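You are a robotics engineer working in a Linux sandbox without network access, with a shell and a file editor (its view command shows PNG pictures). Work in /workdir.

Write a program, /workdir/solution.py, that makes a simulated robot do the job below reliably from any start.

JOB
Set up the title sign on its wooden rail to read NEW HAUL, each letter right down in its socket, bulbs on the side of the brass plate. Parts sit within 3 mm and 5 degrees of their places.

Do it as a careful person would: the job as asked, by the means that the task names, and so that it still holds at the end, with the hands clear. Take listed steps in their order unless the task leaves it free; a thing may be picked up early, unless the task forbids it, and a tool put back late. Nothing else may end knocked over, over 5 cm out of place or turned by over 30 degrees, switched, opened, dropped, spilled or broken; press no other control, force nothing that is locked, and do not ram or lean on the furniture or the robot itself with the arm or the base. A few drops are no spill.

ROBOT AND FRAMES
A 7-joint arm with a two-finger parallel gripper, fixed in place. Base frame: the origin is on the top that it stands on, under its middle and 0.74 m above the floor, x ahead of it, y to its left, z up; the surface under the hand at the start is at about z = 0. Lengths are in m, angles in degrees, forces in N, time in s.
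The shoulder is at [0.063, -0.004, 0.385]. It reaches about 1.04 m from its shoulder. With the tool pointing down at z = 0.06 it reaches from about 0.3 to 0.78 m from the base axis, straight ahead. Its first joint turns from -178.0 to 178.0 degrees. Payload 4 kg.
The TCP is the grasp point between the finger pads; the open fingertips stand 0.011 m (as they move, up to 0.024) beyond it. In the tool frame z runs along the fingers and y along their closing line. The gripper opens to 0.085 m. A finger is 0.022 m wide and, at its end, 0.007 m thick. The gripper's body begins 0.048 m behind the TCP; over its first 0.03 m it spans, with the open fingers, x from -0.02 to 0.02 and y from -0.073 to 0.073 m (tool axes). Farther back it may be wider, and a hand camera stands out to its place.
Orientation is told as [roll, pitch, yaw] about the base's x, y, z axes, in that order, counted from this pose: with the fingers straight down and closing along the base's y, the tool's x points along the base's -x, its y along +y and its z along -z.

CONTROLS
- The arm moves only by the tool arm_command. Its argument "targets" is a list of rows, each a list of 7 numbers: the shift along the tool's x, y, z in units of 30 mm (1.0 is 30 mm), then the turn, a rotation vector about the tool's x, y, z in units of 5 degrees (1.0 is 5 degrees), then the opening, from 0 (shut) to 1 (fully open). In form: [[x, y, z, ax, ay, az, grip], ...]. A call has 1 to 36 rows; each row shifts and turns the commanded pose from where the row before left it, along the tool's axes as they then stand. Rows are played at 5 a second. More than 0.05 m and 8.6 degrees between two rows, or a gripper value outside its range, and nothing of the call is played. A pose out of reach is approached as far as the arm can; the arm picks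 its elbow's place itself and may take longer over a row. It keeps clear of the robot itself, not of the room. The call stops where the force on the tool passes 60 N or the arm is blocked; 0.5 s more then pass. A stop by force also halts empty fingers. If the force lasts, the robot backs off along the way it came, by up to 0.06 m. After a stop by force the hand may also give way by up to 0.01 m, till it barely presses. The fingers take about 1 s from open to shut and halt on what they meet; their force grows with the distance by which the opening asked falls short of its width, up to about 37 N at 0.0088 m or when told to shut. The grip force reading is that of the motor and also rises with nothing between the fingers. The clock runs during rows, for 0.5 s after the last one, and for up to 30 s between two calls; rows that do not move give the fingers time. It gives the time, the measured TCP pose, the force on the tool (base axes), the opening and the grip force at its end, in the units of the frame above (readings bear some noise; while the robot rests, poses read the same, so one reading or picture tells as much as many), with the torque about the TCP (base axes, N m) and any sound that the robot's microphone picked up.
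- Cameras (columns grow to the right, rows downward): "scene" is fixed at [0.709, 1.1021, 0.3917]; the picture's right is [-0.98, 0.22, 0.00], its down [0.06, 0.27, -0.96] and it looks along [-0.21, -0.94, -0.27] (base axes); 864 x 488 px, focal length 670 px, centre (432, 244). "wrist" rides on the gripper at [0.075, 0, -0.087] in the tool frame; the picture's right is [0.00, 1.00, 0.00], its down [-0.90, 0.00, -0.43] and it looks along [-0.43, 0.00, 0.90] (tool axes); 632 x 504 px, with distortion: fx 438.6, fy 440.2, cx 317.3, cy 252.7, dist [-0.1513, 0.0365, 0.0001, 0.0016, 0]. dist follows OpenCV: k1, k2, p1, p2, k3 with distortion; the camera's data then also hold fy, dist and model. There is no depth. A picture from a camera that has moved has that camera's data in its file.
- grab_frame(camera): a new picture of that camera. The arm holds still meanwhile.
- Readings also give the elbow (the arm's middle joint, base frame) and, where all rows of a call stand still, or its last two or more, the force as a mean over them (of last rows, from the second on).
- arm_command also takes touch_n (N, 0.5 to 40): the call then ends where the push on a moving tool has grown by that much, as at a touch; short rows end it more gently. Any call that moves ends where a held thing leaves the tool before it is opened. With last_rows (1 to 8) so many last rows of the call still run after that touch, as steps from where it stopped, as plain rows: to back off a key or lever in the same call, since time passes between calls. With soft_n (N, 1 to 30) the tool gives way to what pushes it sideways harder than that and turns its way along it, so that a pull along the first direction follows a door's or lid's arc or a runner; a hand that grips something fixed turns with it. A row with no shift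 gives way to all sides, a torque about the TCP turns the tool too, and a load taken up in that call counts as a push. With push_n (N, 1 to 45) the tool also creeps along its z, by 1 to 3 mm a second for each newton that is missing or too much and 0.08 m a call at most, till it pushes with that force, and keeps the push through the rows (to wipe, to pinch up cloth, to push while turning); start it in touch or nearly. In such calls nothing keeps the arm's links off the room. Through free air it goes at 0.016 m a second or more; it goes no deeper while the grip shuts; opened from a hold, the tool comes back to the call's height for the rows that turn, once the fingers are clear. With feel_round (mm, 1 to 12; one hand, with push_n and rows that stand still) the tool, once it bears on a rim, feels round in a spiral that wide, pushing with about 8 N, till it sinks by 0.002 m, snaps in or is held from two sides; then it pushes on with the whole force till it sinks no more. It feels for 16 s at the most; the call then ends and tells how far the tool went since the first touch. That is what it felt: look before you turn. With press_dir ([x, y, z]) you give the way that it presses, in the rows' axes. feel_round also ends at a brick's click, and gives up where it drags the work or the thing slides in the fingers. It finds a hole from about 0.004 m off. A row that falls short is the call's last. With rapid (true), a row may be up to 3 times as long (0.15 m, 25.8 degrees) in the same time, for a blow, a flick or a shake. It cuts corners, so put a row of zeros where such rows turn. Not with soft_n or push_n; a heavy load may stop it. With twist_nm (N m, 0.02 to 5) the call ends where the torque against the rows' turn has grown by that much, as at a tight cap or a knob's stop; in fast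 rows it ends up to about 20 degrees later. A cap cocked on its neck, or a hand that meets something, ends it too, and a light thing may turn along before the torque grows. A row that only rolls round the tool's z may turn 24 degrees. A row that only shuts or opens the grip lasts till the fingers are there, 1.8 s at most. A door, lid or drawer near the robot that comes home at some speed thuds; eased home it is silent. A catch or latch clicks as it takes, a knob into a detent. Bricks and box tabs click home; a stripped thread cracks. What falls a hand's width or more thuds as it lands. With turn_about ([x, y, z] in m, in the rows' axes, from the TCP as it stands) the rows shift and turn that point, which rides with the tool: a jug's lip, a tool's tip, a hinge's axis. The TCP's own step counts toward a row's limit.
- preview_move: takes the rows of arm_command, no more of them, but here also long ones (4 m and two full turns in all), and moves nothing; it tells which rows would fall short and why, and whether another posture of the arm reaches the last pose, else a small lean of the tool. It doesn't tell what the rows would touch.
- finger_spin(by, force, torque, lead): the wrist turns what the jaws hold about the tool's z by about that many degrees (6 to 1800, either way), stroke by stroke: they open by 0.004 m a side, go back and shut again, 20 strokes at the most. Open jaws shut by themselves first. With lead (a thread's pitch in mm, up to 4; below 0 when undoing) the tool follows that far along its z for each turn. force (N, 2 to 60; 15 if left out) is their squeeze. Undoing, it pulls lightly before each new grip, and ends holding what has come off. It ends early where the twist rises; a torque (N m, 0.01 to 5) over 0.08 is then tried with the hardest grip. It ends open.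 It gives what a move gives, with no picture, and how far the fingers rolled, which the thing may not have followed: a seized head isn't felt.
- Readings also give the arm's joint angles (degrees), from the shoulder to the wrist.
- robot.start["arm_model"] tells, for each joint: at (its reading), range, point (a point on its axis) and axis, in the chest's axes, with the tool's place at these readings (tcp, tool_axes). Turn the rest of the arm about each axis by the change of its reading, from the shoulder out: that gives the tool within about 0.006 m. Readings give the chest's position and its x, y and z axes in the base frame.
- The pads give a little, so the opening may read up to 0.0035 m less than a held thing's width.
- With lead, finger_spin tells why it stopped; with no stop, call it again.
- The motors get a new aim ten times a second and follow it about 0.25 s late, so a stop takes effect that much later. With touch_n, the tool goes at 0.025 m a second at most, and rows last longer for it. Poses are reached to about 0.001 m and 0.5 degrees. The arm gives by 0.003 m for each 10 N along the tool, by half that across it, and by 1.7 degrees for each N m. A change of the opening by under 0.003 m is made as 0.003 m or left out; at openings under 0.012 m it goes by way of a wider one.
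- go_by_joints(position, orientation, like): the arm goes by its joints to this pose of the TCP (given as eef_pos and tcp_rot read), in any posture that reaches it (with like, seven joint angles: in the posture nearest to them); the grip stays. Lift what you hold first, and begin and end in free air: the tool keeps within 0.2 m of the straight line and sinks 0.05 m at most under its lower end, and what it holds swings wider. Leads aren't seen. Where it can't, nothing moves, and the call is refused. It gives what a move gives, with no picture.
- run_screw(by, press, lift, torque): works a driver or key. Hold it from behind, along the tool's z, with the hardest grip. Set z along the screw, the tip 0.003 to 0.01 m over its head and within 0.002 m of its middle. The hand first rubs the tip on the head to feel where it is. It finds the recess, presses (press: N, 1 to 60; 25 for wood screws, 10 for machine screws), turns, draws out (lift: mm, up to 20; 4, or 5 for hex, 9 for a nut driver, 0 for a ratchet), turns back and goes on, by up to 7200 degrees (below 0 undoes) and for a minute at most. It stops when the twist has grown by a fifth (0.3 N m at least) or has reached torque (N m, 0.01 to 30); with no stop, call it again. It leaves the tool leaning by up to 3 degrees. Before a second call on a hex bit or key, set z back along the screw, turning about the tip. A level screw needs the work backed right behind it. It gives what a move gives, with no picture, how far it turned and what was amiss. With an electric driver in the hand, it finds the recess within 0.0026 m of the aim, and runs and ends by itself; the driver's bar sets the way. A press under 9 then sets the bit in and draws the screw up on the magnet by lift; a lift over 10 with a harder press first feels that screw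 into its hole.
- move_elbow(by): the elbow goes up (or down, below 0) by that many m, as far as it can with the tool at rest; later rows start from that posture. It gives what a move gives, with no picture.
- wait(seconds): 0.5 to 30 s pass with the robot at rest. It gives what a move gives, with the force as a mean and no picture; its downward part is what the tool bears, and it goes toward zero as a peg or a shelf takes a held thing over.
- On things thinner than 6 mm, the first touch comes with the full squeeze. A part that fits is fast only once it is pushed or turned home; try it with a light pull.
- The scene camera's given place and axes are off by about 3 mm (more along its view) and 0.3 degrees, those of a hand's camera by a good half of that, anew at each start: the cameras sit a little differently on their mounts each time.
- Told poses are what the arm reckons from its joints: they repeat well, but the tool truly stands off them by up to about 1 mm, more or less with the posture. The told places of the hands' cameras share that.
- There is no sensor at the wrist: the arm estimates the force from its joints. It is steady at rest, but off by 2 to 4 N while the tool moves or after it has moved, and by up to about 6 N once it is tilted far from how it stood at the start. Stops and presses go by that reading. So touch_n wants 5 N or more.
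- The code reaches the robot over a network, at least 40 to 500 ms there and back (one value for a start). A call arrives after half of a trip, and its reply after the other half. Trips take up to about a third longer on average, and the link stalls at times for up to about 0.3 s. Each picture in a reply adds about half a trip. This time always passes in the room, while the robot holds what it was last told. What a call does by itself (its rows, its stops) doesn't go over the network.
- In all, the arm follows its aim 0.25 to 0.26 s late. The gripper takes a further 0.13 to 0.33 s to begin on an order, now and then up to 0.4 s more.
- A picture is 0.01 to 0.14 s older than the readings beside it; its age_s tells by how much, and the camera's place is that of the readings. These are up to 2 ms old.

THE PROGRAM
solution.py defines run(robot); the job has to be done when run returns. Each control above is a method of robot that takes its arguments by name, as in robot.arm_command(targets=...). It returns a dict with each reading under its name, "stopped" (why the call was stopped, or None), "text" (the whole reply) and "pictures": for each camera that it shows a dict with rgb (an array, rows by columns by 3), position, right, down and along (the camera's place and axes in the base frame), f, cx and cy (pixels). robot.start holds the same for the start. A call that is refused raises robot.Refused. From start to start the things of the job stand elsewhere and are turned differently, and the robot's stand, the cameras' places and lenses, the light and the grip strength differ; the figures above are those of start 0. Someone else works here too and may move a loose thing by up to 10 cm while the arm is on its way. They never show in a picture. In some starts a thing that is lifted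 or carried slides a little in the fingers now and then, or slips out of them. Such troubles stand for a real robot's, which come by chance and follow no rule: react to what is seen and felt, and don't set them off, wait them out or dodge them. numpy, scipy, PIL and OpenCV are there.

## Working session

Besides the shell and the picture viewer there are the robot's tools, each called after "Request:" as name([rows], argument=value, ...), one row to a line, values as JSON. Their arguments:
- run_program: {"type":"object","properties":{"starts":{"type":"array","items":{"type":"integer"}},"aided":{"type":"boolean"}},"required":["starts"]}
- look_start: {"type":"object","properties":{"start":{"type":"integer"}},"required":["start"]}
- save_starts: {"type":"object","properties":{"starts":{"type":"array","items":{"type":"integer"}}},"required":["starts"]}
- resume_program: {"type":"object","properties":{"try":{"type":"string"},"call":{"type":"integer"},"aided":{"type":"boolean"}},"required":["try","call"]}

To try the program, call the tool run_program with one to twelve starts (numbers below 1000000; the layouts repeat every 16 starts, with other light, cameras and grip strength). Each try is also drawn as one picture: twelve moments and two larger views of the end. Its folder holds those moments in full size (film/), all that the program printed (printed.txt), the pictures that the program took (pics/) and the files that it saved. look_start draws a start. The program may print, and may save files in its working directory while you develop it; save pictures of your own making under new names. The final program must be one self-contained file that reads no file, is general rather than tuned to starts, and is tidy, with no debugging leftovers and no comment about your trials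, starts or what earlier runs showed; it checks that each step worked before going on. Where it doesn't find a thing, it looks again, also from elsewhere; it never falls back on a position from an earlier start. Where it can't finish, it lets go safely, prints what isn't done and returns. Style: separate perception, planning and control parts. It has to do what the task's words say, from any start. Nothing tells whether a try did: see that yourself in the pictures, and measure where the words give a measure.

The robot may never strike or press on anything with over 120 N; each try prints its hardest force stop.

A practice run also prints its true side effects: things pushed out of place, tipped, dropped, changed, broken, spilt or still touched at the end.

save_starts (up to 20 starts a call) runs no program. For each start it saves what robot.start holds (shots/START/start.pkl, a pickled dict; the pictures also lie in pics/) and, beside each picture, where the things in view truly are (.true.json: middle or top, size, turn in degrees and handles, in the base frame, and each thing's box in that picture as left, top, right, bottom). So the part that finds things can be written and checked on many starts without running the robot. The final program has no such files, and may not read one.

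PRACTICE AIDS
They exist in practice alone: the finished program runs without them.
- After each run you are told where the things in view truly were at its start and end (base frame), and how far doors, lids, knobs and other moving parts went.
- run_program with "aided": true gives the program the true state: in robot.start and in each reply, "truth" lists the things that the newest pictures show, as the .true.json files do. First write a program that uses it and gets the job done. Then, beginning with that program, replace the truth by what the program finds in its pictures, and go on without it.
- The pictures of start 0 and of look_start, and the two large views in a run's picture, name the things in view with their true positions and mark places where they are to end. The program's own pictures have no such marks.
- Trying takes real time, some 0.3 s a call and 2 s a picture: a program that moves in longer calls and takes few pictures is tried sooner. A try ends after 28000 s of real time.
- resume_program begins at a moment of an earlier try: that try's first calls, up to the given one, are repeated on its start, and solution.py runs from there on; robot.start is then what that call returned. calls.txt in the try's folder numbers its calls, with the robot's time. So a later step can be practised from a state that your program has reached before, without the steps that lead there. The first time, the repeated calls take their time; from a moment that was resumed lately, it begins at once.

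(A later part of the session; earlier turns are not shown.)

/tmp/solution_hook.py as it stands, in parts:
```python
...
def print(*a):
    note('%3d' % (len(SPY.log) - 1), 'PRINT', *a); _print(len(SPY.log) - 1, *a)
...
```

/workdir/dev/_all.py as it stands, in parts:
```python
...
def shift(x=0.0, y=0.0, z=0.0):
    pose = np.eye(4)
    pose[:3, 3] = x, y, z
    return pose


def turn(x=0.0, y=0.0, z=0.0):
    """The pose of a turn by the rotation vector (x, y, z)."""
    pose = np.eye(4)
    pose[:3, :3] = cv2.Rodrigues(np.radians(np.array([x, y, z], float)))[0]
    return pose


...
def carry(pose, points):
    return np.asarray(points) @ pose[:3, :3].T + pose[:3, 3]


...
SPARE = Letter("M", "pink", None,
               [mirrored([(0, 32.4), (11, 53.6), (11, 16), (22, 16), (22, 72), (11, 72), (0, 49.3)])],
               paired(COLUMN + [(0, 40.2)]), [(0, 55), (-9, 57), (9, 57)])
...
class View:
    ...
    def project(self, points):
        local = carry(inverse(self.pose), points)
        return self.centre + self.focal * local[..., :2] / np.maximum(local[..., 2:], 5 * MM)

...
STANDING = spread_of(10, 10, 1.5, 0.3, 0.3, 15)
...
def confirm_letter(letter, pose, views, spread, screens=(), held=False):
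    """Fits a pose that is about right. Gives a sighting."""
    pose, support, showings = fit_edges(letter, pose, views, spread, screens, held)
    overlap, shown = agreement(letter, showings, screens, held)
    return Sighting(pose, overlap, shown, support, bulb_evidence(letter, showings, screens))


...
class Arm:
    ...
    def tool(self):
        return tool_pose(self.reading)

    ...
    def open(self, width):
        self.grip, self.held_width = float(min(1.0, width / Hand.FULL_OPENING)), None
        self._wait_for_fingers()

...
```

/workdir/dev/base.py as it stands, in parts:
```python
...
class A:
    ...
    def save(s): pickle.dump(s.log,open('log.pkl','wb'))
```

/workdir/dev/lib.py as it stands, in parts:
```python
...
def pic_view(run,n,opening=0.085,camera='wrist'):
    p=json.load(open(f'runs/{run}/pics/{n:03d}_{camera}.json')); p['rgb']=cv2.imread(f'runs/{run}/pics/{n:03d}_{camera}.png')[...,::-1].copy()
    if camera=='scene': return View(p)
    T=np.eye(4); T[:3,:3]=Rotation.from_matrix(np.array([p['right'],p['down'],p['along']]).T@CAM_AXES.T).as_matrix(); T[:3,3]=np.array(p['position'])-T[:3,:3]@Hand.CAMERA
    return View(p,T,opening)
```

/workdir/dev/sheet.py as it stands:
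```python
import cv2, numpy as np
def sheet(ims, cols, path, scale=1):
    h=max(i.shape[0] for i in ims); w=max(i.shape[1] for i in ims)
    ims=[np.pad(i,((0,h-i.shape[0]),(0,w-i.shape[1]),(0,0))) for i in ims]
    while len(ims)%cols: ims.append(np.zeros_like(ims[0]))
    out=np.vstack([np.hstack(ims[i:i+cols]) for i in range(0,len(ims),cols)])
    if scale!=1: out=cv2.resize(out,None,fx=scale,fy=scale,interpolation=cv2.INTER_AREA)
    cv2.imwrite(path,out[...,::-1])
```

View /workdir/v/s145_end.png

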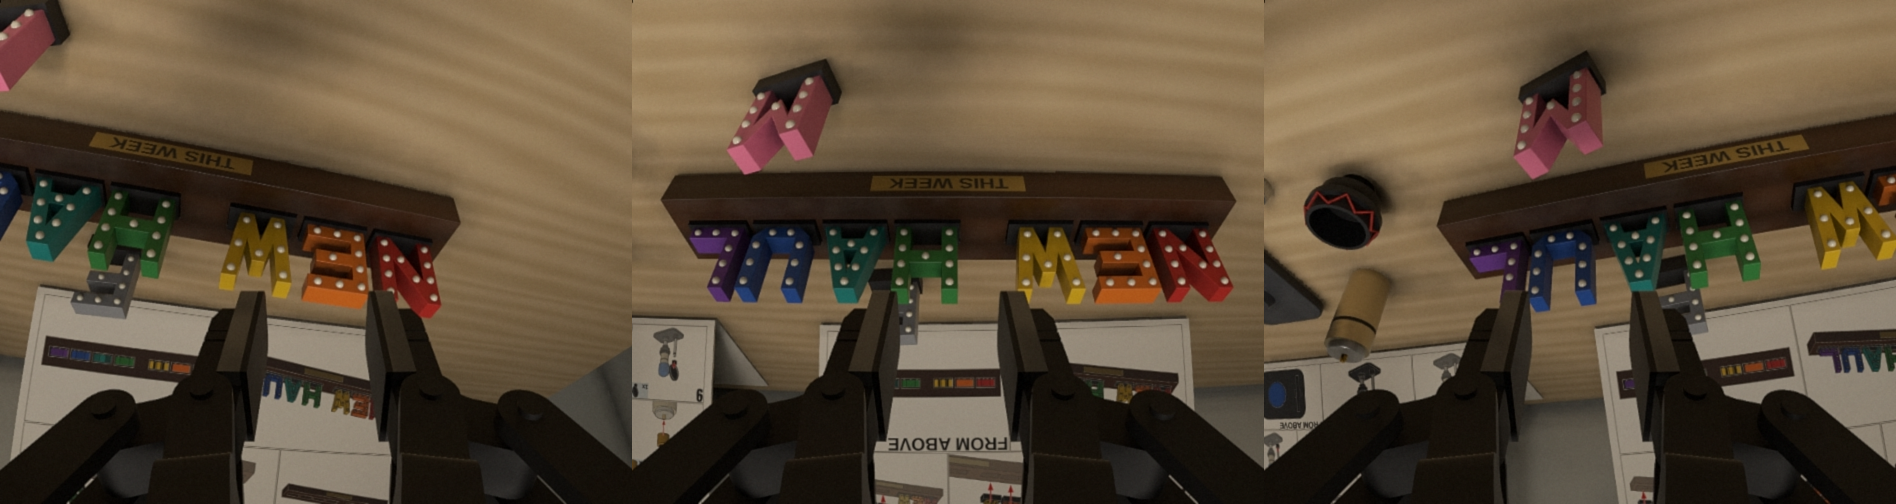

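Request:
run_program(starts=[152,153,154,155,156,157,158,159,160,161,162,163], aided=false)

```text
start 152: the program ran to its end; ended at 663 s after 271 calls; force stops 0; side effects: none; picture: runs/050_start152/film.png
truly, at the start (base frame, m): sign rail middle [0.537, 0.167, 0.015], turned -138.0 degrees; red sign letter middle [0.338, 0.142, 0.036], turned -136.0 degrees; orange sign letter middle [0.427, 0.306, 0.036], turned -86.0 degrees; yellow sign letter middle [0.703, 0.139, 0.036], turned -59.0 degrees; green sign letter middle [0.527, -0.088, 0.036], turned -132.0 degrees; teal sign letter middle [0.738, 0.193, 0.036], turned 169.0 degrees; blue sign letter middle [0.544, 0.301, 0.036], turned 166.0 degrees; purple sign letter middle [0.501, 0.252, 0.036], turned -168.0 degrees; grey sign letter middle [0.587, 0.049, 0.036], turned -130.0 degrees; sign leaflet middle [0.784, -0.008, 0.133], turned -135.0 degrees; microphone body middle [0.343, -0.124, 0.046], turned -135.0 degrees; light switch rocker middle [0.555, -0.414, 0.403], turned to 7.0 degrees (shut -7.0, open 7.0); shock mount middle [0.311, 0.0, 0.022], turned -135.0 degrees; pink sign letter middle [0.414, 0.159, 0.036], turned -120.0 degrees; microphone leaflet middle [0.409, -0.381, 0.133], turned -135.0 degrees; microphone stem middle [0.23, -0.039, 0.023], turned -135.0 degrees
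truly, at the end (base frame, m): sign rail middle [0.537, 0.166, 0.015], turned -138.0 degrees; red sign letter middle [0.667, 0.286, 0.054], turned -138.0 degrees; orange sign letter middle [0.628, 0.249, 0.054], turned -138.0 degrees; yellow sign letter middle [0.588, 0.213, 0.054], turned -138.0 degrees; green sign letter middle [0.526, 0.157, 0.054], turned -138.0 degrees; teal sign letter middle [0.485, 0.12, 0.054], turned -138.0 degrees; blue sign letter middle [0.446, 0.084, 0.054], turned -138.0 degrees; purple sign letter middle [0.406, 0.048, 0.054], turned -138.0 degrees; pink sign letter middle [0.414, 0.159, 0.036], turned -120.0 degrees; shock mount middle [0.311, 0.0, 0.022], turned -135.0 degrees; grey sign letter middle [0.587, 0.049, 0.036], turned -130.0 degrees; microphone stem middle [0.23, -0.039, 0.023], turned -135.0 degrees; microphone body middle [0.343, -0.124, 0.046], turned -135.0 degrees; microphone capsule middle [0.159, -0.081, 0.009], turned -135.0 degrees
truly, parts that move: light switch rocker turns from -7 (shut) to 7 (open) degrees: 7 at the start, 7 to 7 on the way, 7 at the end
N: it caught on the socket's rim
The sign reads NEW HAUL.

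start 153: the program ran to its end; ended at 951 s after 397 calls; force stops 0; side effects: none; picture: runs/050_start153/film.png
truly, at the start (base frame, m): sign rail middle [0.596, 0.182, 0.015], turned -136.0 degrees; red sign letter middle [0.359, 0.182, 0.036], turned 134.0 degrees; orange sign letter middle [0.454, 0.338, 0.036], turned 84.0 degrees; yellow sign letter middle [0.687, 0.14, 0.036], turned 114.0 degrees; green sign letter middle [0.441, -0.059, 0.036], turned 2.0 degrees; teal sign letter middle [0.803, 0.229, 0.036], turned 66.0 degrees; blue sign letter middle [0.618, 0.354, 0.036], turned 171.0 degrees; purple sign letter middle [0.561, 0.334, 0.036], turned -49.0 degrees; light switch rocker middle [0.591, -0.379, 0.403], turned to 7.0 degrees (shut -7.0, open 7.0); microphone leaflet middle [0.444, -0.346, 0.133], turned -135.0 degrees; microphone body middle [0.378, -0.088, 0.046], turned -135.0 degrees; microphone base middle [0.257, -0.158, 0.016], turned -135.0 degrees; pop filter post middle [0.184, -0.269, 0.071], turned -135.0 degrees; shock mount middle [0.346, 0.035, 0.022], turned -135.0 degrees; grey sign letter middle [0.622, 0.085, 0.036], turned -130.0 degrees; microphone stem middle [0.265, -0.004, 0.023], turned -135.0 degrees
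truly, at the end (base frame, m): sign rail middle [0.595, 0.182, 0.015], turned -136.0 degrees; red sign letter middle [0.724, 0.304, 0.054], turned -136.0 degrees; orange sign letter middle [0.684, 0.268, 0.054], turned -136.0 degrees; yellow sign letter middle [0.645, 0.23, 0.054], turned -137.0 degrees; green sign letter middle [0.584, 0.172, 0.054], turned -136.0 degrees; teal sign letter middle [0.545, 0.135, 0.054], turned -136.0 degrees; blue sign letter middle [0.506, 0.097, 0.054], turned -136.0 degrees; purple sign letter middle [0.467, 0.06, 0.054], turned -136.0 degrees; pink sign letter middle [0.449, 0.194, 0.036], turned -120.0 degrees; grey sign letter middle [0.622, 0.085, 0.036], turned -130.0 degrees; shock mount middle [0.346, 0.035, 0.022], turned -135.0 degrees; microphone stem middle [0.265, -0.004, 0.023], turned -135.0 degrees; microphone body middle [0.378, -0.088, 0.046], turned -135.0 degrees; microphone capsule middle [0.194, -0.046, 0.009], turned -135.0 degrees
truly, parts that move: light switch rocker turns from -7 (shut) to 7 (open) degrees: 7 at the start, 7 to 7 on the way, 7 at the end
L: it slipped out of the fingers
L: it slipped out of the fingers
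The sign reads NEW HAUL.

start 154: the program ran to its end; ended at 1140 s after 463 calls; force stops 0; side effects: sign m was pushed out of place; picture: runs/050_start154/film.png
truly, at the start (base frame, m): sign rail middle [0.532, 0.151, 0.015], turned -137.0 degrees; red sign letter middle [0.344, 0.098, 0.036], turned -173.0 degrees; orange sign letter middle [0.563, 0.308, 0.036], turned 24.0 degrees; yellow sign letter middle [0.685, 0.122, 0.036], turned -1.0 degrees; green sign letter middle [0.51, -0.026, 0.036], turned -167.0 degrees; teal sign letter middle [0.739, 0.215, 0.036], turned -40.0 degrees; blue sign letter middle [0.426, 0.358, 0.036], turned 9.0 degrees; purple sign letter middle [0.437, 0.242, 0.036], turned 164.0 degrees; sign leaflet middle [0.732, -0.056, 0.133], turned -132.0 degrees; light switch rocker middle [0.555, -0.414, 0.403], turned to 7.0 degrees (shut -7.0, open 7.0); grey sign letter middle [0.587, 0.049, 0.036], turned -130.0 degrees; microphone body middle [0.343, -0.124, 0.046], turned -135.0 degrees; microphone leaflet middle [0.409, -0.381, 0.133], turned -135.0 degrees; shock mount middle [0.311, 0.0, 0.022], turned -135.0 degrees; pink sign letter middle [0.414, 0.159, 0.036], turned -120.0 degrees; microphone base middle [0.222, -0.193, 0.016], turned -135.0 degrees
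truly, at the end (base frame, m): sign rail middle [0.532, 0.151, 0.015], turned -137.0 degrees; red sign letter middle [0.661, 0.272, 0.054], turned -137.0 degrees; orange sign letter middle [0.621, 0.236, 0.054], turned -137.0 degrees; yellow sign letter middle [0.582, 0.198, 0.054], turned -137.0 degrees; green sign letter middle [0.521, 0.141, 0.054], turned -137.0 degrees; teal sign letter middle [0.481, 0.104, 0.054], turned -137.0 degrees; blue sign letter middle [0.442, 0.067, 0.054], turned -137.0 degrees; purple sign letter middle [0.403, 0.03, 0.054], turned -137.0 degrees; pink sign letter middle [0.388, 0.162, 0.036], turned -166.0 degrees; shock mount middle [0.311, 0.0, 0.022], turned -135.0 degrees; grey sign letter middle [0.587, 0.049, 0.036], turned -130.0 degrees; microphone stem middle [0.23, -0.039, 0.023], turned -135.0 degrees; microphone body middle [0.343, -0.124, 0.046], turned -135.0 degrees; microphone capsule middle [0.159, -0.081, 0.009], turned -135.0 degrees
truly, parts that move: light switch rocker turns from -7 (shut) to 7 (open) degrees: 7 at the start, 7 to 7 on the way, 7 at the end
A: it slipped out of the fingers
A: it slipped out of the fingers
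L: it caught on the socket's rim
The sign reads NEW HAUL.

start 155: the program ran to its end; ended at 587 s after 250 calls; force stops 0; side effects: none; picture: runs/050_start155/film.png
truly, at the start (base frame, m): sign rail middle [0.587, 0.191, 0.015], turned -135.0 degrees; red sign letter middle [0.348, 0.243, 0.036], turned 1.0 degrees; orange sign letter middle [0.532, 0.321, 0.036], turned -147.0 degrees; yellow sign letter middle [0.706, 0.143, 0.036], turned -31.0 degrees; green sign letter middle [0.493, -0.052, 0.036], turned 78.0 degrees; teal sign letter middle [0.761, 0.207, 0.036], turned -89.0 degrees; blue sign letter middle [0.542, 0.458, 0.036], turned -82.0 degrees; purple sign letter middle [0.483, 0.273, 0.036], turned -26.0 degrees; pink sign letter middle [0.449, 0.194, 0.036], turned -120.0 degrees; grey sign letter middle [0.622, 0.085, 0.036], turned -130.0 degrees; shock mount middle [0.346, 0.035, 0.022], turned -135.0 degrees; sign leaflet middle [0.777, -0.015, 0.133], turned -135.0 degrees; microphone body middle [0.378, -0.088, 0.046], turned -135.0 degrees; microphone stem middle [0.265, -0.004, 0.023], turned -135.0 degrees
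truly, at the end (base frame, m): sign rail middle [0.587, 0.19, 0.015], turned -135.0 degrees; red sign letter middle [0.712, 0.315, 0.054], turned -135.0 degrees; orange sign letter middle [0.674, 0.278, 0.054], turned -135.0 degrees; yellow sign letter middle [0.636, 0.239, 0.054], turned -135.0 degrees; green sign letter middle [0.576, 0.179, 0.054], turned -134.0 degrees; teal sign letter middle [0.538, 0.141, 0.054], turned -135.0 degrees; blue sign letter middle [0.5, 0.103, 0.054], turned -135.0 degrees; purple sign letter middle [0.462, 0.064, 0.054], turned -135.0 degrees; pink sign letter middle [0.449, 0.194, 0.036], turned -120.0 degrees; shock mount middle [0.346, 0.035, 0.022], turned -135.0 degrees; grey sign letter middle [0.622, 0.085, 0.036], turned -130.0 degrees; microphone stem middle [0.265, -0.004, 0.023], turned -135.0 degrees; microphone body middle [0.378, -0.088, 0.046], turned -135.0 degrees; sign leaflet middle [0.777, -0.015, 0.133], turned -135.0 degrees; microphone capsule middle [0.194, -0.046, 0.009], turned -135.0 degrees
truly, parts that move: light switch rocker turns from -7 (shut) to 7 (open) degrees: 7 at the start, 7 to 7 on the way, 7 at the end
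The sign reads NEW HAUL.

start 156: the program ran to its end; ended at 726 s after 329 calls; force stops 0; side effects: none; picture: runs/050_start156/film.png
truly, at the start (base frame, m): sign rail middle [0.551, 0.16, 0.015], turned -134.0 degrees; red sign letter middle [0.292, 0.099, 0.036], turned 16.0 degrees; orange sign letter middle [0.41, 0.316, 0.036], turned -90.0 degrees; yellow sign letter middle [0.678, 0.147, 0.036], turned -173.0 degrees; green sign letter middle [0.508, -0.013, 0.036], turned 16.0 degrees; teal sign letter middle [0.771, 0.256, 0.036], turned 100.0 degrees; blue sign letter middle [0.629, 0.47, 0.036], turned 11.0 degrees; purple sign letter middle [0.469, 0.25, 0.036], turned -13.0 degrees; pink sign letter middle [0.414, 0.159, 0.036], turned -120.0 degrees
truly, at the end (base frame, m): sign rail middle [0.551, 0.159, 0.015], turned -134.0 degrees; red sign letter middle [0.674, 0.287, 0.054], turned -134.0 degrees; orange sign letter middle [0.637, 0.248, 0.054], turned -134.0 degrees; yellow sign letter middle [0.6, 0.209, 0.054], turned -134.0 degrees; green sign letter middle [0.541, 0.149, 0.054], turned -134.0 degrees; teal sign letter middle [0.503, 0.11, 0.054], turned -135.0 degrees; blue sign letter middle [0.466, 0.071, 0.054], turned -134.0 degrees; purple sign letter middle [0.428, 0.033, 0.054], turned -134.0 degrees; pink sign letter middle [0.414, 0.159, 0.036], turned -120.0 degrees; shock mount middle [0.311, 0.0, 0.022], turned -135.0 degrees; grey sign letter middle [0.587, 0.049, 0.036], turned -130.0 degrees; microphone stem middle [0.23, -0.039, 0.023], turned -135.0 degrees; microphone body middle [0.343, -0.124, 0.046], turned -135.0 degrees; sign leaflet middle [0.712, -0.038, 0.133], turned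 -137.0 degrees
N: it slipped out of the fingers
The sign reads NEW HAUL.

start 157: the program ran to its end; ended at 451 s after 228 calls; force stops 0; side effects: none; picture: runs/050_start157/film.png
truly, at the start (base frame, m): sign rail middle [0.552, 0.148, 0.015], turned -135.0 degrees; red sign letter middle [0.329, 0.262, 0.036], turned -84.0 degrees; orange sign letter middle [0.612, 0.317, 0.036], turned 122.0 degrees; yellow sign letter middle [0.655, 0.126, 0.036], turned -119.0 degrees; green sign letter middle [0.513, -0.013, 0.036], turned 70.0 degrees; teal sign letter middle [0.699, 0.188, 0.036], turned -144.0 degrees; blue sign letter middle [0.578, 0.496, 0.036], turned 158.0 degrees; purple sign letter middle [0.503, 0.334, 0.036], turned -134.0 degrees; grey sign letter middle [0.587, 0.049, 0.036], turned -130.0 degrees; pink sign letter middle [0.414, 0.159, 0.036], turned -120.0 degrees; sign leaflet middle [0.703, -0.025, 0.133], turned -135.0 degrees; shock mount middle [0.311, 0.0, 0.022], turned -135.0 degrees; microphone body middle [0.343, -0.124, 0.046], turned -135.0 degrees; microphone stem middle [0.23, -0.039, 0.023], turned -135.0 degrees
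truly, at the end (base frame, m): sign rail middle [0.552, 0.148, 0.015], turned -135.0 degrees; red sign letter middle [0.678, 0.272, 0.054], turned -135.0 degrees; orange sign letter middle [0.639, 0.234, 0.054], turned -135.0 degrees; yellow sign letter middle [0.601, 0.196, 0.054], turned -135.0 degrees; green sign letter middle [0.541, 0.137, 0.054], turned -135.0 degrees; teal sign letter middle [0.502, 0.099, 0.054], turned -135.0 degrees; blue sign letter middle [0.464, 0.061, 0.054], turned -135.0 degrees; purple sign letter middle [0.425, 0.023, 0.054], turned -135.0 degrees; pink sign letter middle [0.414, 0.159, 0.036], turned -120.0 degrees; shock mount middle [0.311, 0.0, 0.022], turned -135.0 degrees; grey sign letter middle [0.587, 0.049, 0.036], turned -130.0 degrees; microphone stem middle [0.23, -0.039, 0.023], turned -135.0 degrees; microphone body middle [0.343, -0.124, 0.046], turned -135.0 degrees; sign leaflet middle [0.703, -0.025, 0.133], turned -135.0 degrees; microphone capsule middle [0.159, -0.081, 0.009], turned -135.0 degrees
The sign reads NEW HAUL.

start 158: the program ran to its end; ended at 498 s after 242 calls; force stops 0; side effects: none; picture: runs/050_start158/film.png
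truly, at the start (base frame, m): sign rail middle [0.513, 0.143, 0.015], turned -137.0 degrees; red sign letter middle [0.29, 0.155, 0.036], turned -30.0 degrees; orange sign letter middle [0.428, 0.291, 0.036], turned -48.0 degrees; yellow sign letter middle [0.615, 0.097, 0.036], turned 63.0 degrees; green sign letter middle [0.454, -0.063, 0.036], turned 48.0 degrees; teal sign letter middle [0.662, 0.171, 0.036], turned -123.0 degrees; blue sign letter middle [0.464, 0.387, 0.036], turned 158.0 degrees; purple sign letter middle [0.466, 0.229, 0.036], turned -122.0 degrees; light switch rocker middle [0.52, -0.449, 0.403], turned to 7.0 degrees (shut -7.0, open 7.0); microphone body middle [0.308, -0.159, 0.046], turned -135.0 degrees; sign leaflet middle [0.692, -0.062, 0.133], turned -142.0 degrees; grey sign letter middle [0.552, 0.014, 0.036], turned -130.0 degrees; microphone leaflet middle [0.374, -0.416, 0.133], turned -135.0 degrees; shock mount middle [0.276, -0.035, 0.022], turned -135.0 degrees; pink sign letter middle [0.378, 0.124, 0.036], turned -120.0 degrees; microphone stem middle [0.194, -0.074, 0.023], turned -135.0 degrees
truly, at the end (base frame, m): sign rail middle [0.513, 0.142, 0.015], turned -137.0 degrees; red sign letter middle [0.643, 0.262, 0.054], turned -137.0 degrees; orange sign letter middle [0.604, 0.225, 0.054], turned -137.0 degrees; yellow sign letter middle [0.564, 0.188, 0.054], turned -137.0 degrees; green sign letter middle [0.502, 0.131, 0.054], turned -137.0 degrees; teal sign letter middle [0.462, 0.095, 0.054], turned -138.0 degrees; blue sign letter middle [0.423, 0.058, 0.054], turned -138.0 degrees; purple sign letter middle [0.383, 0.022, 0.054], turned -138.0 degrees; pink sign letter middle [0.378, 0.124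, 0.036], turned -120.0 degrees; grey sign letter middle [0.552, 0.014, 0.036], turned -130.0 degrees; shock mount middle [0.276, -0.035, 0.022], turned -135.0 degrees; microphone stem middle [0.194, -0.074, 0.023], turned -135.0 degrees; microphone body middle [0.308, -0.159, 0.046], turned -135.0 degrees; sign leaflet middle [0.692, -0.062, 0.133], turned -142.0 degrees
truly, parts that move: light switch rocker turns from -7 (shut) to 7 (open) degrees: 7 at the start, 7 to 7 on the way, 7 at the end
The sign reads NEW HAUL.

start 159: the program ran to its end; ended at 588 s after 257 calls; force stops 0; side effects: none; picture: runs/050_start159/film.png
truly, at the start (base frame, m): sign rail middle [0.3, 0.493, 0.015], turned -91.0 degrees; red sign letter middle [0.109, 0.324, 0.036], turned 132.0 degrees; orange sign letter middle [0.229, 0.661, 0.036], turned -85.0 degrees; yellow sign letter middle [0.393, 0.529, 0.036], turned 11.0 degrees; green sign letter middle [0.387, 0.37, 0.036], turned 150.0 degrees; teal sign letter middle [0.394, 0.691, 0.036], turned -20.0 degrees; blue sign letter middle [0.136, 0.603, 0.036], turned -81.0 degrees; purple sign letter middle [0.13, 0.486, 0.036], turned 113.0 degrees; light switch rocker middle [0.685, 0.1, 0.403], turned to 7.0 degrees (shut -7.0, open 7.0); microphone leaflet middle [0.559, 0.02, 0.133], turned -90.0 degrees; microphone body middle [0.33, 0.155, 0.046], turned -90.0 degrees; grey sign letter middle [0.38, 0.45, 0.036], turned -85.0 degrees; shock mount middle [0.22, 0.22, 0.022], turned -90.0 degrees; sign leaflet middle [0.564, 0.533, 0.133], turned -90.0 degrees; microphone base middle [0.293, 0.02, 0.016], turned -90.0 degrees; microphone stem middle [0.19, 0.135, 0.023], turned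 -90.0 degrees
truly, at the end (base frame, m): sign rail middle [0.301, 0.493, 0.015], turned -91.0 degrees; red sign letter middle [0.303, 0.67, 0.054], turned -90.0 degrees; orange sign letter middle [0.303, 0.616, 0.054], turned -91.0 degrees; yellow sign letter middle [0.302, 0.562, 0.054], turned -91.0 degrees; green sign letter middle [0.3, 0.477, 0.054], turned -91.0 degrees; teal sign letter middle [0.3, 0.423, 0.054], turned -91.0 degrees; blue sign letter middle [0.298, 0.37, 0.054], turned -91.0 degrees; purple sign letter middle [0.297, 0.316, 0.054], turned -91.0 degrees; pink sign letter middle [0.18, 0.405, 0.036], turned -75.0 degrees; grey sign letter middle [0.38, 0.45, 0.036], turned -85.0 degrees; shock mount middle [0.22, 0.22, 0.022], turned -90.0 degrees; microphone stem middle [0.19, 0.135, 0.023], turned -90.0 degrees; microphone body middle [0.33, 0.155, 0.046], turned -90.0 degrees; sign leaflet middle [0.564, 0.533, 0.133], turned -90.0 degrees
truly, parts that move: light switch rocker turns from -7 (shut) to 7 (open) degrees: 7 at the start, 7 to 7 on the way, 7 at the end
The sign reads NEW HAUL.

start 160: the program ran to its end; ended at 443 s after 227 calls; force stops 0; side effects: none; picture: runs/050_start160/film.png
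truly, at the start (base frame, m): sign rail middle [0.644, 0.265, 0.015], turned -138.0 degrees; red sign letter middle [0.364, 0.189, 0.036], turned 31.0 degrees; orange sign letter middle [0.563, 0.314, 0.036], turned -138.0 degrees; yellow sign letter middle [0.712, 0.215, 0.036], turned -107.0 degrees; green sign letter middle [0.557, 0.036, 0.036], turned -41.0 degrees; teal sign letter middle [0.777, 0.273, 0.036], turned 34.0 degrees; blue sign letter middle [0.541, 0.424, 0.036], turned -29.0 degrees; purple sign letter middle [0.506, 0.351, 0.036], turned 114.0 degrees; pink sign letter middle [0.484, 0.23, 0.036], turned -120.0 degrees; shock mount middle [0.382, 0.071, 0.022], turned -135.0 degrees
truly, at the end (base frame, m): sign rail middle [0.643, 0.265, 0.015], turned -138.0 degrees; red sign letter middle [0.774, 0.385, 0.054], turned -137.0 degrees; orange sign letter middle [0.734, 0.348, 0.054], turned -138.0 degrees; yellow sign letter middle [0.694, 0.312, 0.054], turned -137.0 degrees; green sign letter middle [0.632, 0.255, 0.054], turned -138.0 degrees; teal sign letter middle [0.592, 0.218, 0.054], turned -137.0 degrees; blue sign letter middle [0.553, 0.182, 0.054], turned -138.0 degrees; purple sign letter middle [0.512, 0.146, 0.054], turned -137.0 degrees; pink sign letter middle [0.484, 0.23, 0.036], turned -120.0 degrees; grey sign letter middle [0.658, 0.12, 0.036], turned -130.0 degrees; shock mount middle [0.382, 0.071, 0.022], turned -135.0 degrees; microphone stem middle [0.301, 0.032, 0.023], turned -135.0 degrees; microphone body middle [0.414, -0.053, 0.046], turned -135.0 degrees; sign leaflet middle [0.838, 0.073, 0.133], turned -130.0 degrees
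The sign reads NEW HAUL.

start 161: the program ran to its end; ended at 489 s after 235 calls; force stops 0; side effects: none; picture: runs/050_start161/film.png
truly, at the start (base frame, m): sign rail middle [0.555, 0.151, 0.015], turned -135.0 degrees; red sign letter middle [0.313, 0.197, 0.036], turned 31.0 degrees; orange sign letter middle [0.395, 0.283, 0.036], turned 8.0 degrees; yellow sign letter middle [0.661, 0.096, 0.036], turned 107.0 degrees; green sign letter middle [0.518, -0.004, 0.036], turned -168.0 degrees; teal sign letter middle [0.779, 0.318, 0.036], turned 97.0 degrees; blue sign letter middle [0.655, 0.409, 0.036], turned 20.0 degrees; purple sign letter middle [0.534, 0.288, 0.036], turned -176.0 degrees; pink sign letter middle [0.414, 0.159, 0.036], turned -120.0 degrees
truly, at the end (base frame, m): sign rail middle [0.555, 0.151, 0.015], turned -135.0 degrees; red sign letter middle [0.68, 0.276, 0.054], turned -135.0 degrees; orange sign letter middle [0.642, 0.237, 0.054], turned -135.0 degrees; yellow sign letter middle [0.603, 0.199, 0.054], turned -135.0 degrees; green sign letter middle [0.544, 0.14, 0.054], turned -135.0 degrees; teal sign letter middle [0.506, 0.102, 0.054], turned -135.0 degrees; blue sign letter middle [0.467, 0.064, 0.054], turned -135.0 degrees; purple sign letter middle [0.429, 0.026, 0.054], turned -135.0 degrees; pink sign letter middle [0.414, 0.159, 0.036], turned -120.0 degrees; shock mount middle [0.311, 0.0, 0.022], turned -135.0 degrees; grey sign letter middle [0.587, 0.049, 0.036], turned -130.0 degrees; microphone stem middle [0.23, -0.039, 0.023], turned -135.0 degrees; microphone body middle [0.343, -0.124, 0.046], turned -135.0 degrees; microphone capsule middle [0.159, -0.081, 0.009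], turned -135.0 degrees
The sign reads NEW HAUL.

start 162: the program ran to its end; ended at 467 s after 236 calls; force stops 0; side effects: none; picture: runs/050_start162/film.png
truly, at the start (base frame, m): sign rail middle [0.528, 0.097, 0.015], turned -136.0 degrees; red sign letter middle [0.288, 0.011, 0.036], turned 23.0 degrees; orange sign letter middle [0.442, 0.253, 0.036], turned -92.0 degrees; yellow sign letter middle [0.582, 0.004, 0.036], turned 157.0 degrees; green sign letter middle [0.445, -0.14, 0.036], turned -125.0 degrees; teal sign letter middle [0.694, 0.147, 0.036], turned -152.0 degrees; blue sign letter middle [0.519, 0.315, 0.036], turned -75.0 degrees; purple sign letter middle [0.345, 0.178, 0.036], turned -73.0 degrees; light switch rocker middle [0.485, -0.485, 0.403], turned to 7.0 degrees (shut -7.0, open 7.0); microphone leaflet middle [0.338, -0.452, 0.133], turned -135.0 degrees; microphone body middle [0.272, -0.194, 0.046], turned -135.0 degrees; sign leaflet middle [0.678, -0.112, 0.133], turned -135.0 degrees; grey sign letter middle [0.516, -0.021, 0.036], turned -130.0 degrees; shock mount middle [0.24, -0.071, 0.022], turned -135.0 degrees
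truly, at the end (base frame, m): sign rail middle [0.528, 0.096, 0.015], turned -136.0 degrees; red sign letter middle [0.654, 0.22, 0.054], turned -135.0 degrees; orange sign letter middle [0.616, 0.182, 0.054], turned -136.0 degrees; yellow sign letter middle [0.577, 0.144, 0.054], turned -136.0 degrees; green sign letter middle [0.517, 0.086, 0.054], turned -136.0 degrees; teal sign letter middle [0.478, 0.048, 0.054], turned -136.0 degrees; blue sign letter middle [0.439, 0.011, 0.054], turned -136.0 degrees; purple sign letter middle [0.401, -0.027, 0.054], turned -136.0 degrees; pink sign letter middle [0.343, 0.088, 0.036], turned -120.0 degrees; grey sign letter middle [0.516, -0.021, 0.036], turned -130.0 degrees; shock mount middle [0.24, -0.071, 0.022], turned -135.0 degrees; microphone stem middle [0.159, -0.11, 0.023], turned -135.0 degrees; microphone body middle [0.272, -0.194, 0.046], turned -135.0 degrees; sign leaflet middle [0.678, -0.112, 0.133], turned -135.0 degrees
truly, parts that move: light switch rocker turns from -7 (shut) to 7 (open) degrees: 7 at the start, 7 to 7 on the way, 7 at the end
The sign reads NEW HAUL.

start 163: the program ran to its end; ended at 830 s after 348 calls; force stops 0; side effects: none; picture: runs/050_start163/film.png
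truly, at the start (base frame, m): sign rail middle [0.493, 0.129, 0.015], turned -136.0 degrees; red sign letter middle [0.276, 0.124, 0.036], turned 24.0 degrees; orange sign letter middle [0.416, 0.256, 0.036], turned 6.0 degrees; yellow sign letter middle [0.536, 0.064, 0.036], turned -132.0 degrees; green sign letter middle [0.404, -0.109, 0.036], turned 19.0 degrees; teal sign letter middle [0.648, 0.085, 0.036], turned 12.0 degrees; blue sign letter middle [0.512, 0.358, 0.036], turned -71.0 degrees; purple sign letter middle [0.481, 0.233, 0.036], turned -161.0 degrees; sign leaflet middle [0.683, -0.088, 0.133], turned -133.0 degrees; grey sign letter middle [0.516, -0.021, 0.036], turned -130.0 degrees; pink sign letter middle [0.343, 0.088, 0.036], turned -120.0 degrees; microphone body middle [0.272, -0.195, 0.046], turned -135.0 degrees; shock mount middle [0.24, -0.071, 0.022], turned -135.0 degrees
truly, at the end (base frame, m): sign rail middle [0.493, 0.128, 0.015], turned -136.0 degrees; red sign letter middle [0.62, 0.251, 0.054], turned -136.0 degrees; orange sign letter middle [0.581, 0.213, 0.054], turned -136.0 degrees; yellow sign letter middle [0.542, 0.176, 0.054], turned -136.0 degrees; green sign letter middle [0.482, 0.117, 0.054], turned -136.0 degrees; teal sign letter middle [0.444, 0.08, 0.054], turned -136.0 degrees; blue sign letter middle [0.404, 0.042, 0.054], turned -136.0 degrees; purple sign letter middle [0.366, 0.005, 0.054], turned -135.0 degrees; pink sign letter middle [0.343, 0.088, 0.036], turned -120.0 degrees; grey sign letter middle [0.516, -0.021, 0.036], turned -130.0 degrees; shock mount middle [0.24, -0.071, 0.022], turned -135.0 degrees; microphone stem middle [0.159, -0.11, 0.023], turned -135.0 degrees; microphone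 body middle [0.272, -0.195, 0.046], turned -135.0 degrees
truly, parts that move: light switch rocker turns from -7 (shut) to 7 (open) degrees: 7 at the start, 7 to 7 on the way, 7 at the end
H: the hand has no room to take it
H: it slipped out of the fingers
The sign reads NEW HAUL.
```

View /workdir/runs/050_start154/film.png

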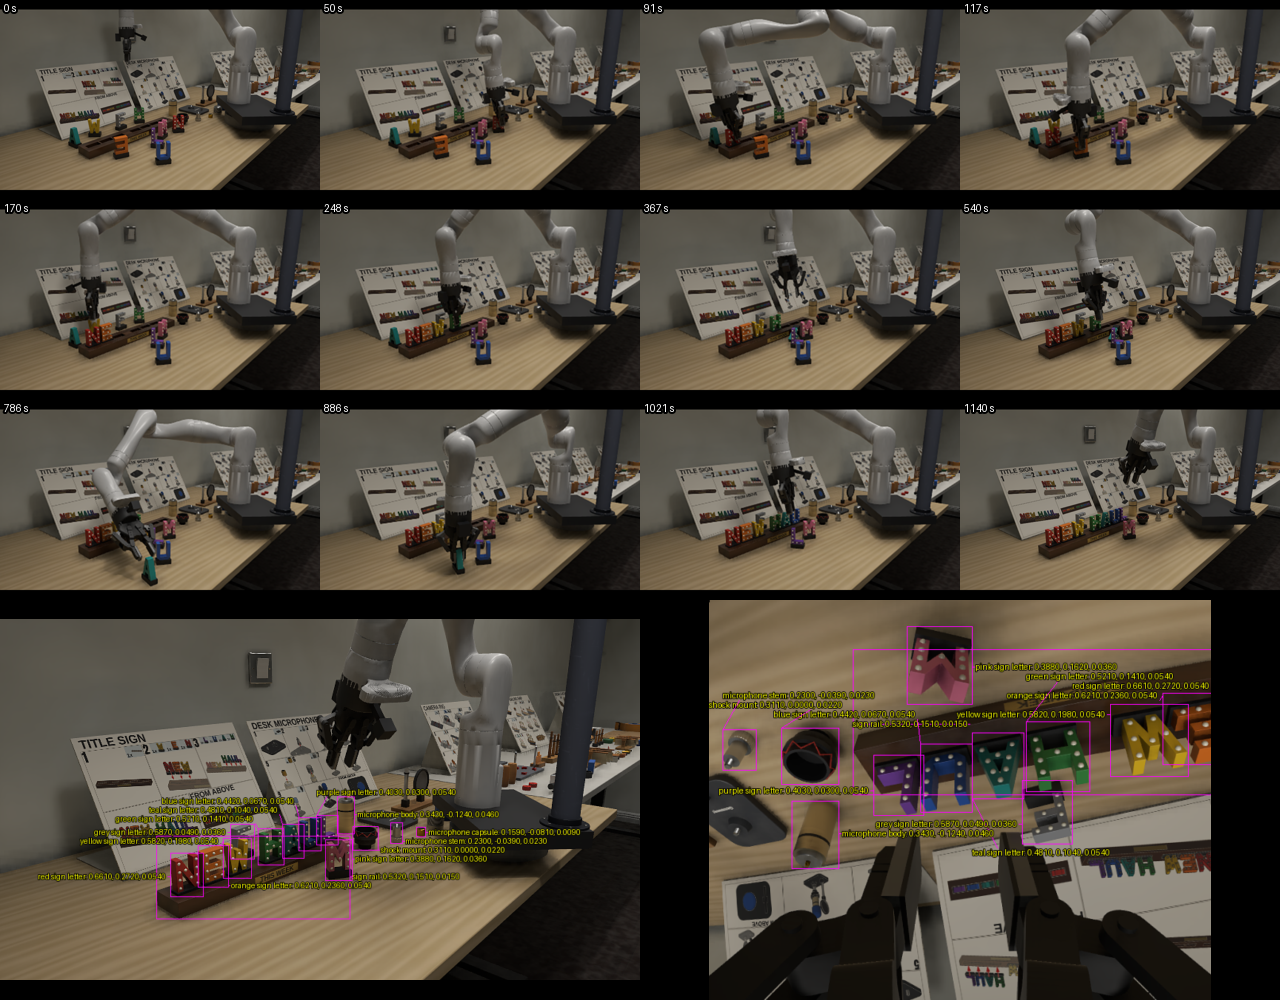

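```bash
cd /workdir && cat > dev/m154.py <<'EOF'
from lib import *
run='050_start154'
M0=shift(.414,.159)@turn(z=-120); M1=shift(.388,.162)@turn(z=-166)
for f in sorted(glob.glob(f'runs/{run}/pics/*_wrist.png')):
    n=int(os.path.basename(f)[:3]); v=pic_view(run,n,0.03)
    p=v.project(carry(M0,SPARE.MIDDLE)); 
    if not(60<p[0]<v.size[0]-60 and 60<p[1]<v.size[1]-60): print(n,'tcp',v.tool[:3,3].round(2)); continue
    a,b=[confirm_letter(SPARE,m,[v],STANDING*.2,[]) for m in (M0,M1)]
    print(n,'tcp',v.tool[:3,3].round(2),'old %.2f/%.2f new %.2f/%.2f'%(a.overlap,a.support,b.overlap,b.support),'OLD' if a.good else '','NEW' if b.good else '')
EOF
python3 dev/m154.py
```

```text
0 tcp [ 0.56 -0.16  0.29]
4 tcp [0.5  0.04 0.41] old 0.99/0.98 new 0.11/0.33 OLD 
8 tcp [0.64 0.19 0.41] old 0.99/0.97 new 0.21/0.13 OLD 
12 tcp [0.44 0.22 0.41] old 1.00/0.87 new 0.10/0.37 OLD 
18 tcp [0.35 0.1  0.16] old 0.00/0.00 new 0.00/0.20  
22 tcp [0.34 0.1  0.11] old 0.00/0.00 new 0.00/0.13  
29 tcp [0.34 0.1  0.1 ] old 0.00/0.10 new 0.00/0.00  
38 tcp [0.65 0.27 0.13]
42 tcp [0.65 0.27 0.1 ]
50 tcp [0.65 0.26 0.07]
59 tcp [0.56 0.31 0.16] old 0.00/0.00 new 0.00/0.07  
63 tcp [0.56 0.31 0.11]
70 tcp [0.56 0.31 0.1 ]
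74 tcp [0.59 0.22 0.13]
78 tcp [0.61 0.24 0.1 ]
85 tcp [0.62 0.24 0.08]
94 tcp [0.69 0.12 0.16]
97 tcp [0.68 0.12 0.11]
104 tcp [0.68 0.12 0.1 ]
108 tcp [0.55 0.18 0.13]
111 tcp [0.57 0.2  0.1 ]
118 tcp [0.58 0.2  0.07]
126 tcp [ 0.52 -0.03  0.15]
130 tcp [ 0.52 -0.03  0.1 ]
136 tcp [ 0.52 -0.03  0.09]
140 tcp [0.52 0.15 0.13] old 0.99/0.79 new 0.29/0.21 OLD 
143 tcp [0.52 0.15 0.1 ]
150 tcp [0.53 0.14 0.07]
159 tcp [0.73 0.22 0.15]
162 tcp [0.73 0.22 0.11]
169 tcp [0.73 0.22 0.1 ]
175 tcp [0.51 0.12 0.41] old 0.35/0.50 new 0.63/0.51  
178 tcp [0.64 0.29 0.41] old 0.31/0.41 new 0.82/0.37  
181 tcp [0.43 0.29 0.41] old 0.26/0.49 new 0.51/0.48  
185 tcp [0.37 0.22 0.2 ] old 0.42/0.36 new 0.49/0.41  
188 tcp [0.54 0.21 0.2 ] old 0.35/0.32 new 0.79/0.56  NEW
192 tcp [0.43 0.07 0.2 ] old 0.33/0.33 new 0.42/0.33  
198 tcp [0.46 0.13 0.17] old 0.13/0.39 new 0.59/0.38  
201 tcp [0.45 0.14 0.12] old 0.17/0.30 new 0.57/0.31  
211 tcp [0.42 0.31 0.21] old 0.40/0.34 new 0.40/0.34  
214 tcp [0.59 0.32 0.21] old 0.00/0.09 new 0.00/0.09  
217 tcp [0.5  0.17 0.21] old 0.42/0.28 new 0.56/0.26  
223 tcp [0.46 0.13 0.17] old 0.14/0.34 new 0.62/0.33  
226 tcp [0.45 0.14 0.12] old 0.15/0.36 new 0.59/0.30  
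235 tcp [0.42 0.31 0.21] old 0.41/0.36 new 0.40/0.33  
238 tcp [0.59 0.32 0.21] old 0.00/0.15 new 0.00/0.10  
241 tcp [0.5  0.17 0.21] old 0.45/0.30 new 0.56/0.32  
247 tcp [0.46 0.13 0.17] old 0.13/0.36 new 0.62/0.38  
250 tcp [0.45 0.14 0.12] old 0.17/0.34 new 0.55/0.29  
259 tcp [0.42 0.31 0.21] old 0.41/0.35 new 0.40/0.35  
262 tcp [0.59 0.32 0.21] old 0.00/0.09 new 0.00/0.05  
265 tcp [0.5  0.17 0.21] old 0.42/0.30 new 0.55/0.30  
271 tcp [0.46 0.13 0.17] old 0.16/0.32 new 0.57/0.28  
274 tcp [0.45 0.14 0.12] old 0.15/0.31 new 0.57/0.22  
284 tcp [0.42 0.31 0.21] old 0.40/0.35 new 0.40/0.41  
287 tcp [0.59 0.32 0.21] old 0.00/0.07 new 0.00/0.12  
290 tcp [0.5  0.17 0.21] old 0.44/0.33 new 0.56/0.33  
296 tcp [0.46 0.13 0.17] old 0.13/0.42 new 0.62/0.25  
299 tcp [0.45 0.14 0.12] old 0.14/0.28 new 0.59/0.33  
308 tcp [0.42 0.31 0.21] old 0.41/0.32 new 0.40/0.36  
311 tcp [0.59 0.32 0.21] old 0.00/0.12 new 0.00/0.06  
314 tcp [0.5  0.17 0.21] old 0.43/0.31 new 0.56/0.32  
320 tcp [0.48 0.23 0.12] old 0.44/0.39 new 0.56/0.29  
323 tcp [0.46 0.19 0.08] old 0.62/0.60 new 0.55/0.14  
329 tcp [0.45 0.16 0.09] old 0.32/0.24 new 0.98/0.73  NEW
335 tcp [0.49 0.43 0.06]
346 tcp [0.47 0.46 0.15]
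349 tcp [0.47 0.46 0.11]
355 tcp [0.47 0.46 0.1 ]
360 tcp [0.51 0.12 0.41] old 0.15/0.43 new 1.00/0.95  NEW
364 tcp [0.64 0.29 0.41] old 0.24/0.40 new 1.00/0.70  NEW
367 tcp [0.43 0.29 0.41] old 0.12/0.39 new 1.00/0.96  NEW
371 tcp [0.41 0.42 0.22]
374 tcp [0.54 0.43 0.22] old 0.00/0.00 new 0.00/0.00  
377 tcp [0.51 0.3  0.22]
381 tcp [0.5  0.4  0.15]
384 tcp [0.5 0.4 0.1]
391 tcp [0.5 0.4 0.1]
395 tcp [0.46 0.07 0.13] old 0.17/0.24 new 1.00/0.94  NEW
398 tcp [0.48 0.09 0.1 ] old 0.21/0.23 new 1.00/0.85  NEW
404 tcp [0.48 0.1  0.07] old 0.30/0.22 new 1.00/0.89  NEW
412 tcp [0.44 0.26 0.22]
415 tcp [0.49 0.42 0.23] old 0.00/0.00 new 0.00/0.00  
418 tcp [0.33 0.37 0.23] old 0.30/0.29 new 0.99/0.95  NEW
422 tcp [0.43 0.36 0.16]
425 tcp [0.43 0.36 0.11]
432 tcp [0.44 0.36 0.1 ]
436 tcp [0.41 0.03 0.13] old 0.58/0.17 new 1.00/0.96  NEW
439 tcp [0.43 0.05 0.1 ] old 0.24/0.38 new 0.99/0.94  NEW
445 tcp [0.43 0.06 0.07] old 0.13/0.25 new 1.00/0.93  NEW
453 tcp [0.46 0.23 0.15] old 0.11/0.32 new 0.99/0.90  NEW
456 tcp [0.46 0.23 0.1 ] old 0.14/0.22 new 0.99/0.88  NEW
462 tcp [0.45 0.24 0.1 ] old 0.18/0.25 new 0.99/0.78  NEW
469 tcp [0.41 0.03 0.19] old 0.03/0.17 new 1.00/0.93  NEW
472 tcp [0.41 0.03 0.1 ] old 0.00/0.00 new 1.00/0.93  
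479 tcp [0.41 0.04 0.07]
485 tcp [0.41 0.03 0.18] old 0.16/0.28 new 1.00/0.98  NEW
488 tcp [0.41 0.03 0.1 ] old 0.45/0.33 new 0.99/0.91  NEW
494 tcp [0.41 0.03 0.07] old 0.00/0.13 new 1.00/0.92  
501 tcp [0.49 0.3  0.21]
504 tcp [0.44 0.25 0.21] old 0.18/0.24 new 1.00/0.90  NEW
507 tcp [0.39 0.2  0.21] old 0.22/0.29 new 1.00/0.92  NEW
```

```bash
cd /workdir && python3 - <<'EOF'
from PIL import Image,ImageDraw
o=Image.new('RGB',(632*3,504*2))
for i,n in enumerate((140,175,188,198,323,329)):
    im=Image.open(f'runs/050_start154/pics/{n:03d}_wrist.png').convert('RGB'); ImageDraw.Draw(im).text((5,5),str(n),fill=(255,255,0)); o.paste(im,((i%3)*632,(i//3)*504))
o.save('v/s154.png')
EOF
cat dev/knock.py; grep -n "spare" src/d_parts.py; sed -n '/^class Bench/,$p' src/d_parts.py; sed -n '140,185p' runs/050_start154/calls.txt | tr '\n' ';'
```

```text
# ---- development hook: topples the spare letter with the shut fingertips ----
_set_letter = Job.set_letter
KNOCKED = []
def set_letter(self, letter):
    if self.bench.spare_place is not None and not KNOCKED and not self.load and letter is not SPARE:
        rng = np.random.default_rng(int(abs(self.arm.first_view.level) * 1e3))
        if letter is WORD[rng.integers(1, 7)]:
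            KNOCKED.append(1)
            side = rng.choice([1, 1, -1]); x = rng.uniform(-14, 14) * MM
            place = self.bench.spare_place
            def at(y, z): return place @ shift(x, y, z) @ turn(z=90 if self.arm.wrist_angle > 999 else 0) @ DOWN @ shift(z=-Hand(0).tip)
            try:
                self.go(at(-side * 0.028, 0.12)); self.arm.open(0)
                self.arm.follow([at(-side * 0.028, 0.063), at(side * 0.014, 0.066)], (14 * MM, 3))
                self.arm.rise(0.08); self.arm.open(0.04)
            except Trouble as t:
                print('knock:', t)
            print('KNOCKED side', side, 'before', letter.name)
            self.stale = True
    _set_letter(self, letter)
Job.set_letter = set_letter
468:    The spare letter belongs at spare_place. It counts as clutter, save while it has to be put back there.
471:    spare_place: np.ndarray = None
489:        return self.spare_place if letter is SPARE else self.poses[RAIL] @ letter.seat
class Bench:
    """What the pictures have told: the clutter, and the poses of the rail and the letters.

    The spare letter belongs at spare_place. It counts as clutter, save while it has to be put back there.
    """
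    clutter: Clutter
    spare_place: np.ndarray = None
    poses: dict = field(default_factory=dict)

    def parts(self, without=None):
        return [(part, pose) for part, pose in self.poses.items() if part is not without]

    def note(self, part, pose):
        self.poses[part] = pose
        self.clutter.explain(part, pose)

    def note_rail(self, pose):
        """The letters that sit in the rail go with it."""
        riders = [letter for letter in WORD if self.is_seated(letter)]
        self.note(RAIL, levelled(pose))
        for letter in riders:
            self.note(letter, self.seat(letter))

    def seat(self, letter):
        return self.spare_place if letter is SPARE else self.poses[RAIL] @ letter.seat

    def is_seated(self, letter):
        return RAIL in self.poses and letter in self.poses and np.allclose(self.poses[letter], self.seat(letter))

    def gaps(self, points, without=None):
        """The distance of each point from each part; the first axis counts the parts."""
        return np.array([np.min([solid.distance(carry(inverse(pose), points)) for solid in part.hull], axis=0)
                         for part, pose in self.parts(without)]).reshape(len(self.parts(without)), *points.shape[:-1])

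    def room(self, points, without=None):
        """The distance of each point from the nearest part or clutter."""
        return np.minimum(self.clutter.room(points), self.gaps(points, without).min(0, initial=np.inf))

    def tops(self):
        """The height of the parts and the clutter at each cell of the clutter's grid."""
        layers = [self.clutter.footprint(part, pose, 0) * carry(pose, part.hull[-1].corners)[:, 2].max()
                  for part, pose in self.parts()]
        return np.max([self.clutter.heights(), *layers], axis=0)
140 288.1 s arm_command;141 289.9 s arm_command;142 292.7 s arm_command;143 293.8 s wait;144 293.9 s grab_frame;145 298.8 s arm_command;146 299.9 s wait;147 300.0 s grab_frame;148 305.0 s arm_command;149 306.1 s wait;150 306.2 s grab_frame;151 313.2 s grab_frame;152 315.9 s arm_command;153 317.0 s wait;154 317.1 s grab_frame;155 322.2 s arm_command;156 323.3 s wait;157 323.4 s grab_frame;158 328.6 s arm_command;159 329.7 s wait;160 329.8 s grab_frame;161 366.9 s arm_command;162 369.7 s arm_command;163 371.5 s arm_command;164 372.5 s wait;165 372.6 s grab_frame;166 375.8 s arm_command;167 376.9 s wait;168 377.0 s grab_frame;169 378.6 s arm_command;170 380.6 s arm_command;171 382.6 s arm_command;172 386.6 s arm_command;173 388.8 s arm_command;174 388.9 s grab_frame;175 391.2 s arm_command;176 392.3 s wait;177 392.4 s grab_frame;178 397.9 s arm_command;179 399.0 s wait;180 399.1 s grab_frame;181 404.4 s arm_command;182 405.5 s wait;183 405.6 s grab_frame;184 442.7 s arm_command;185 445.7 s arm_command;
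```

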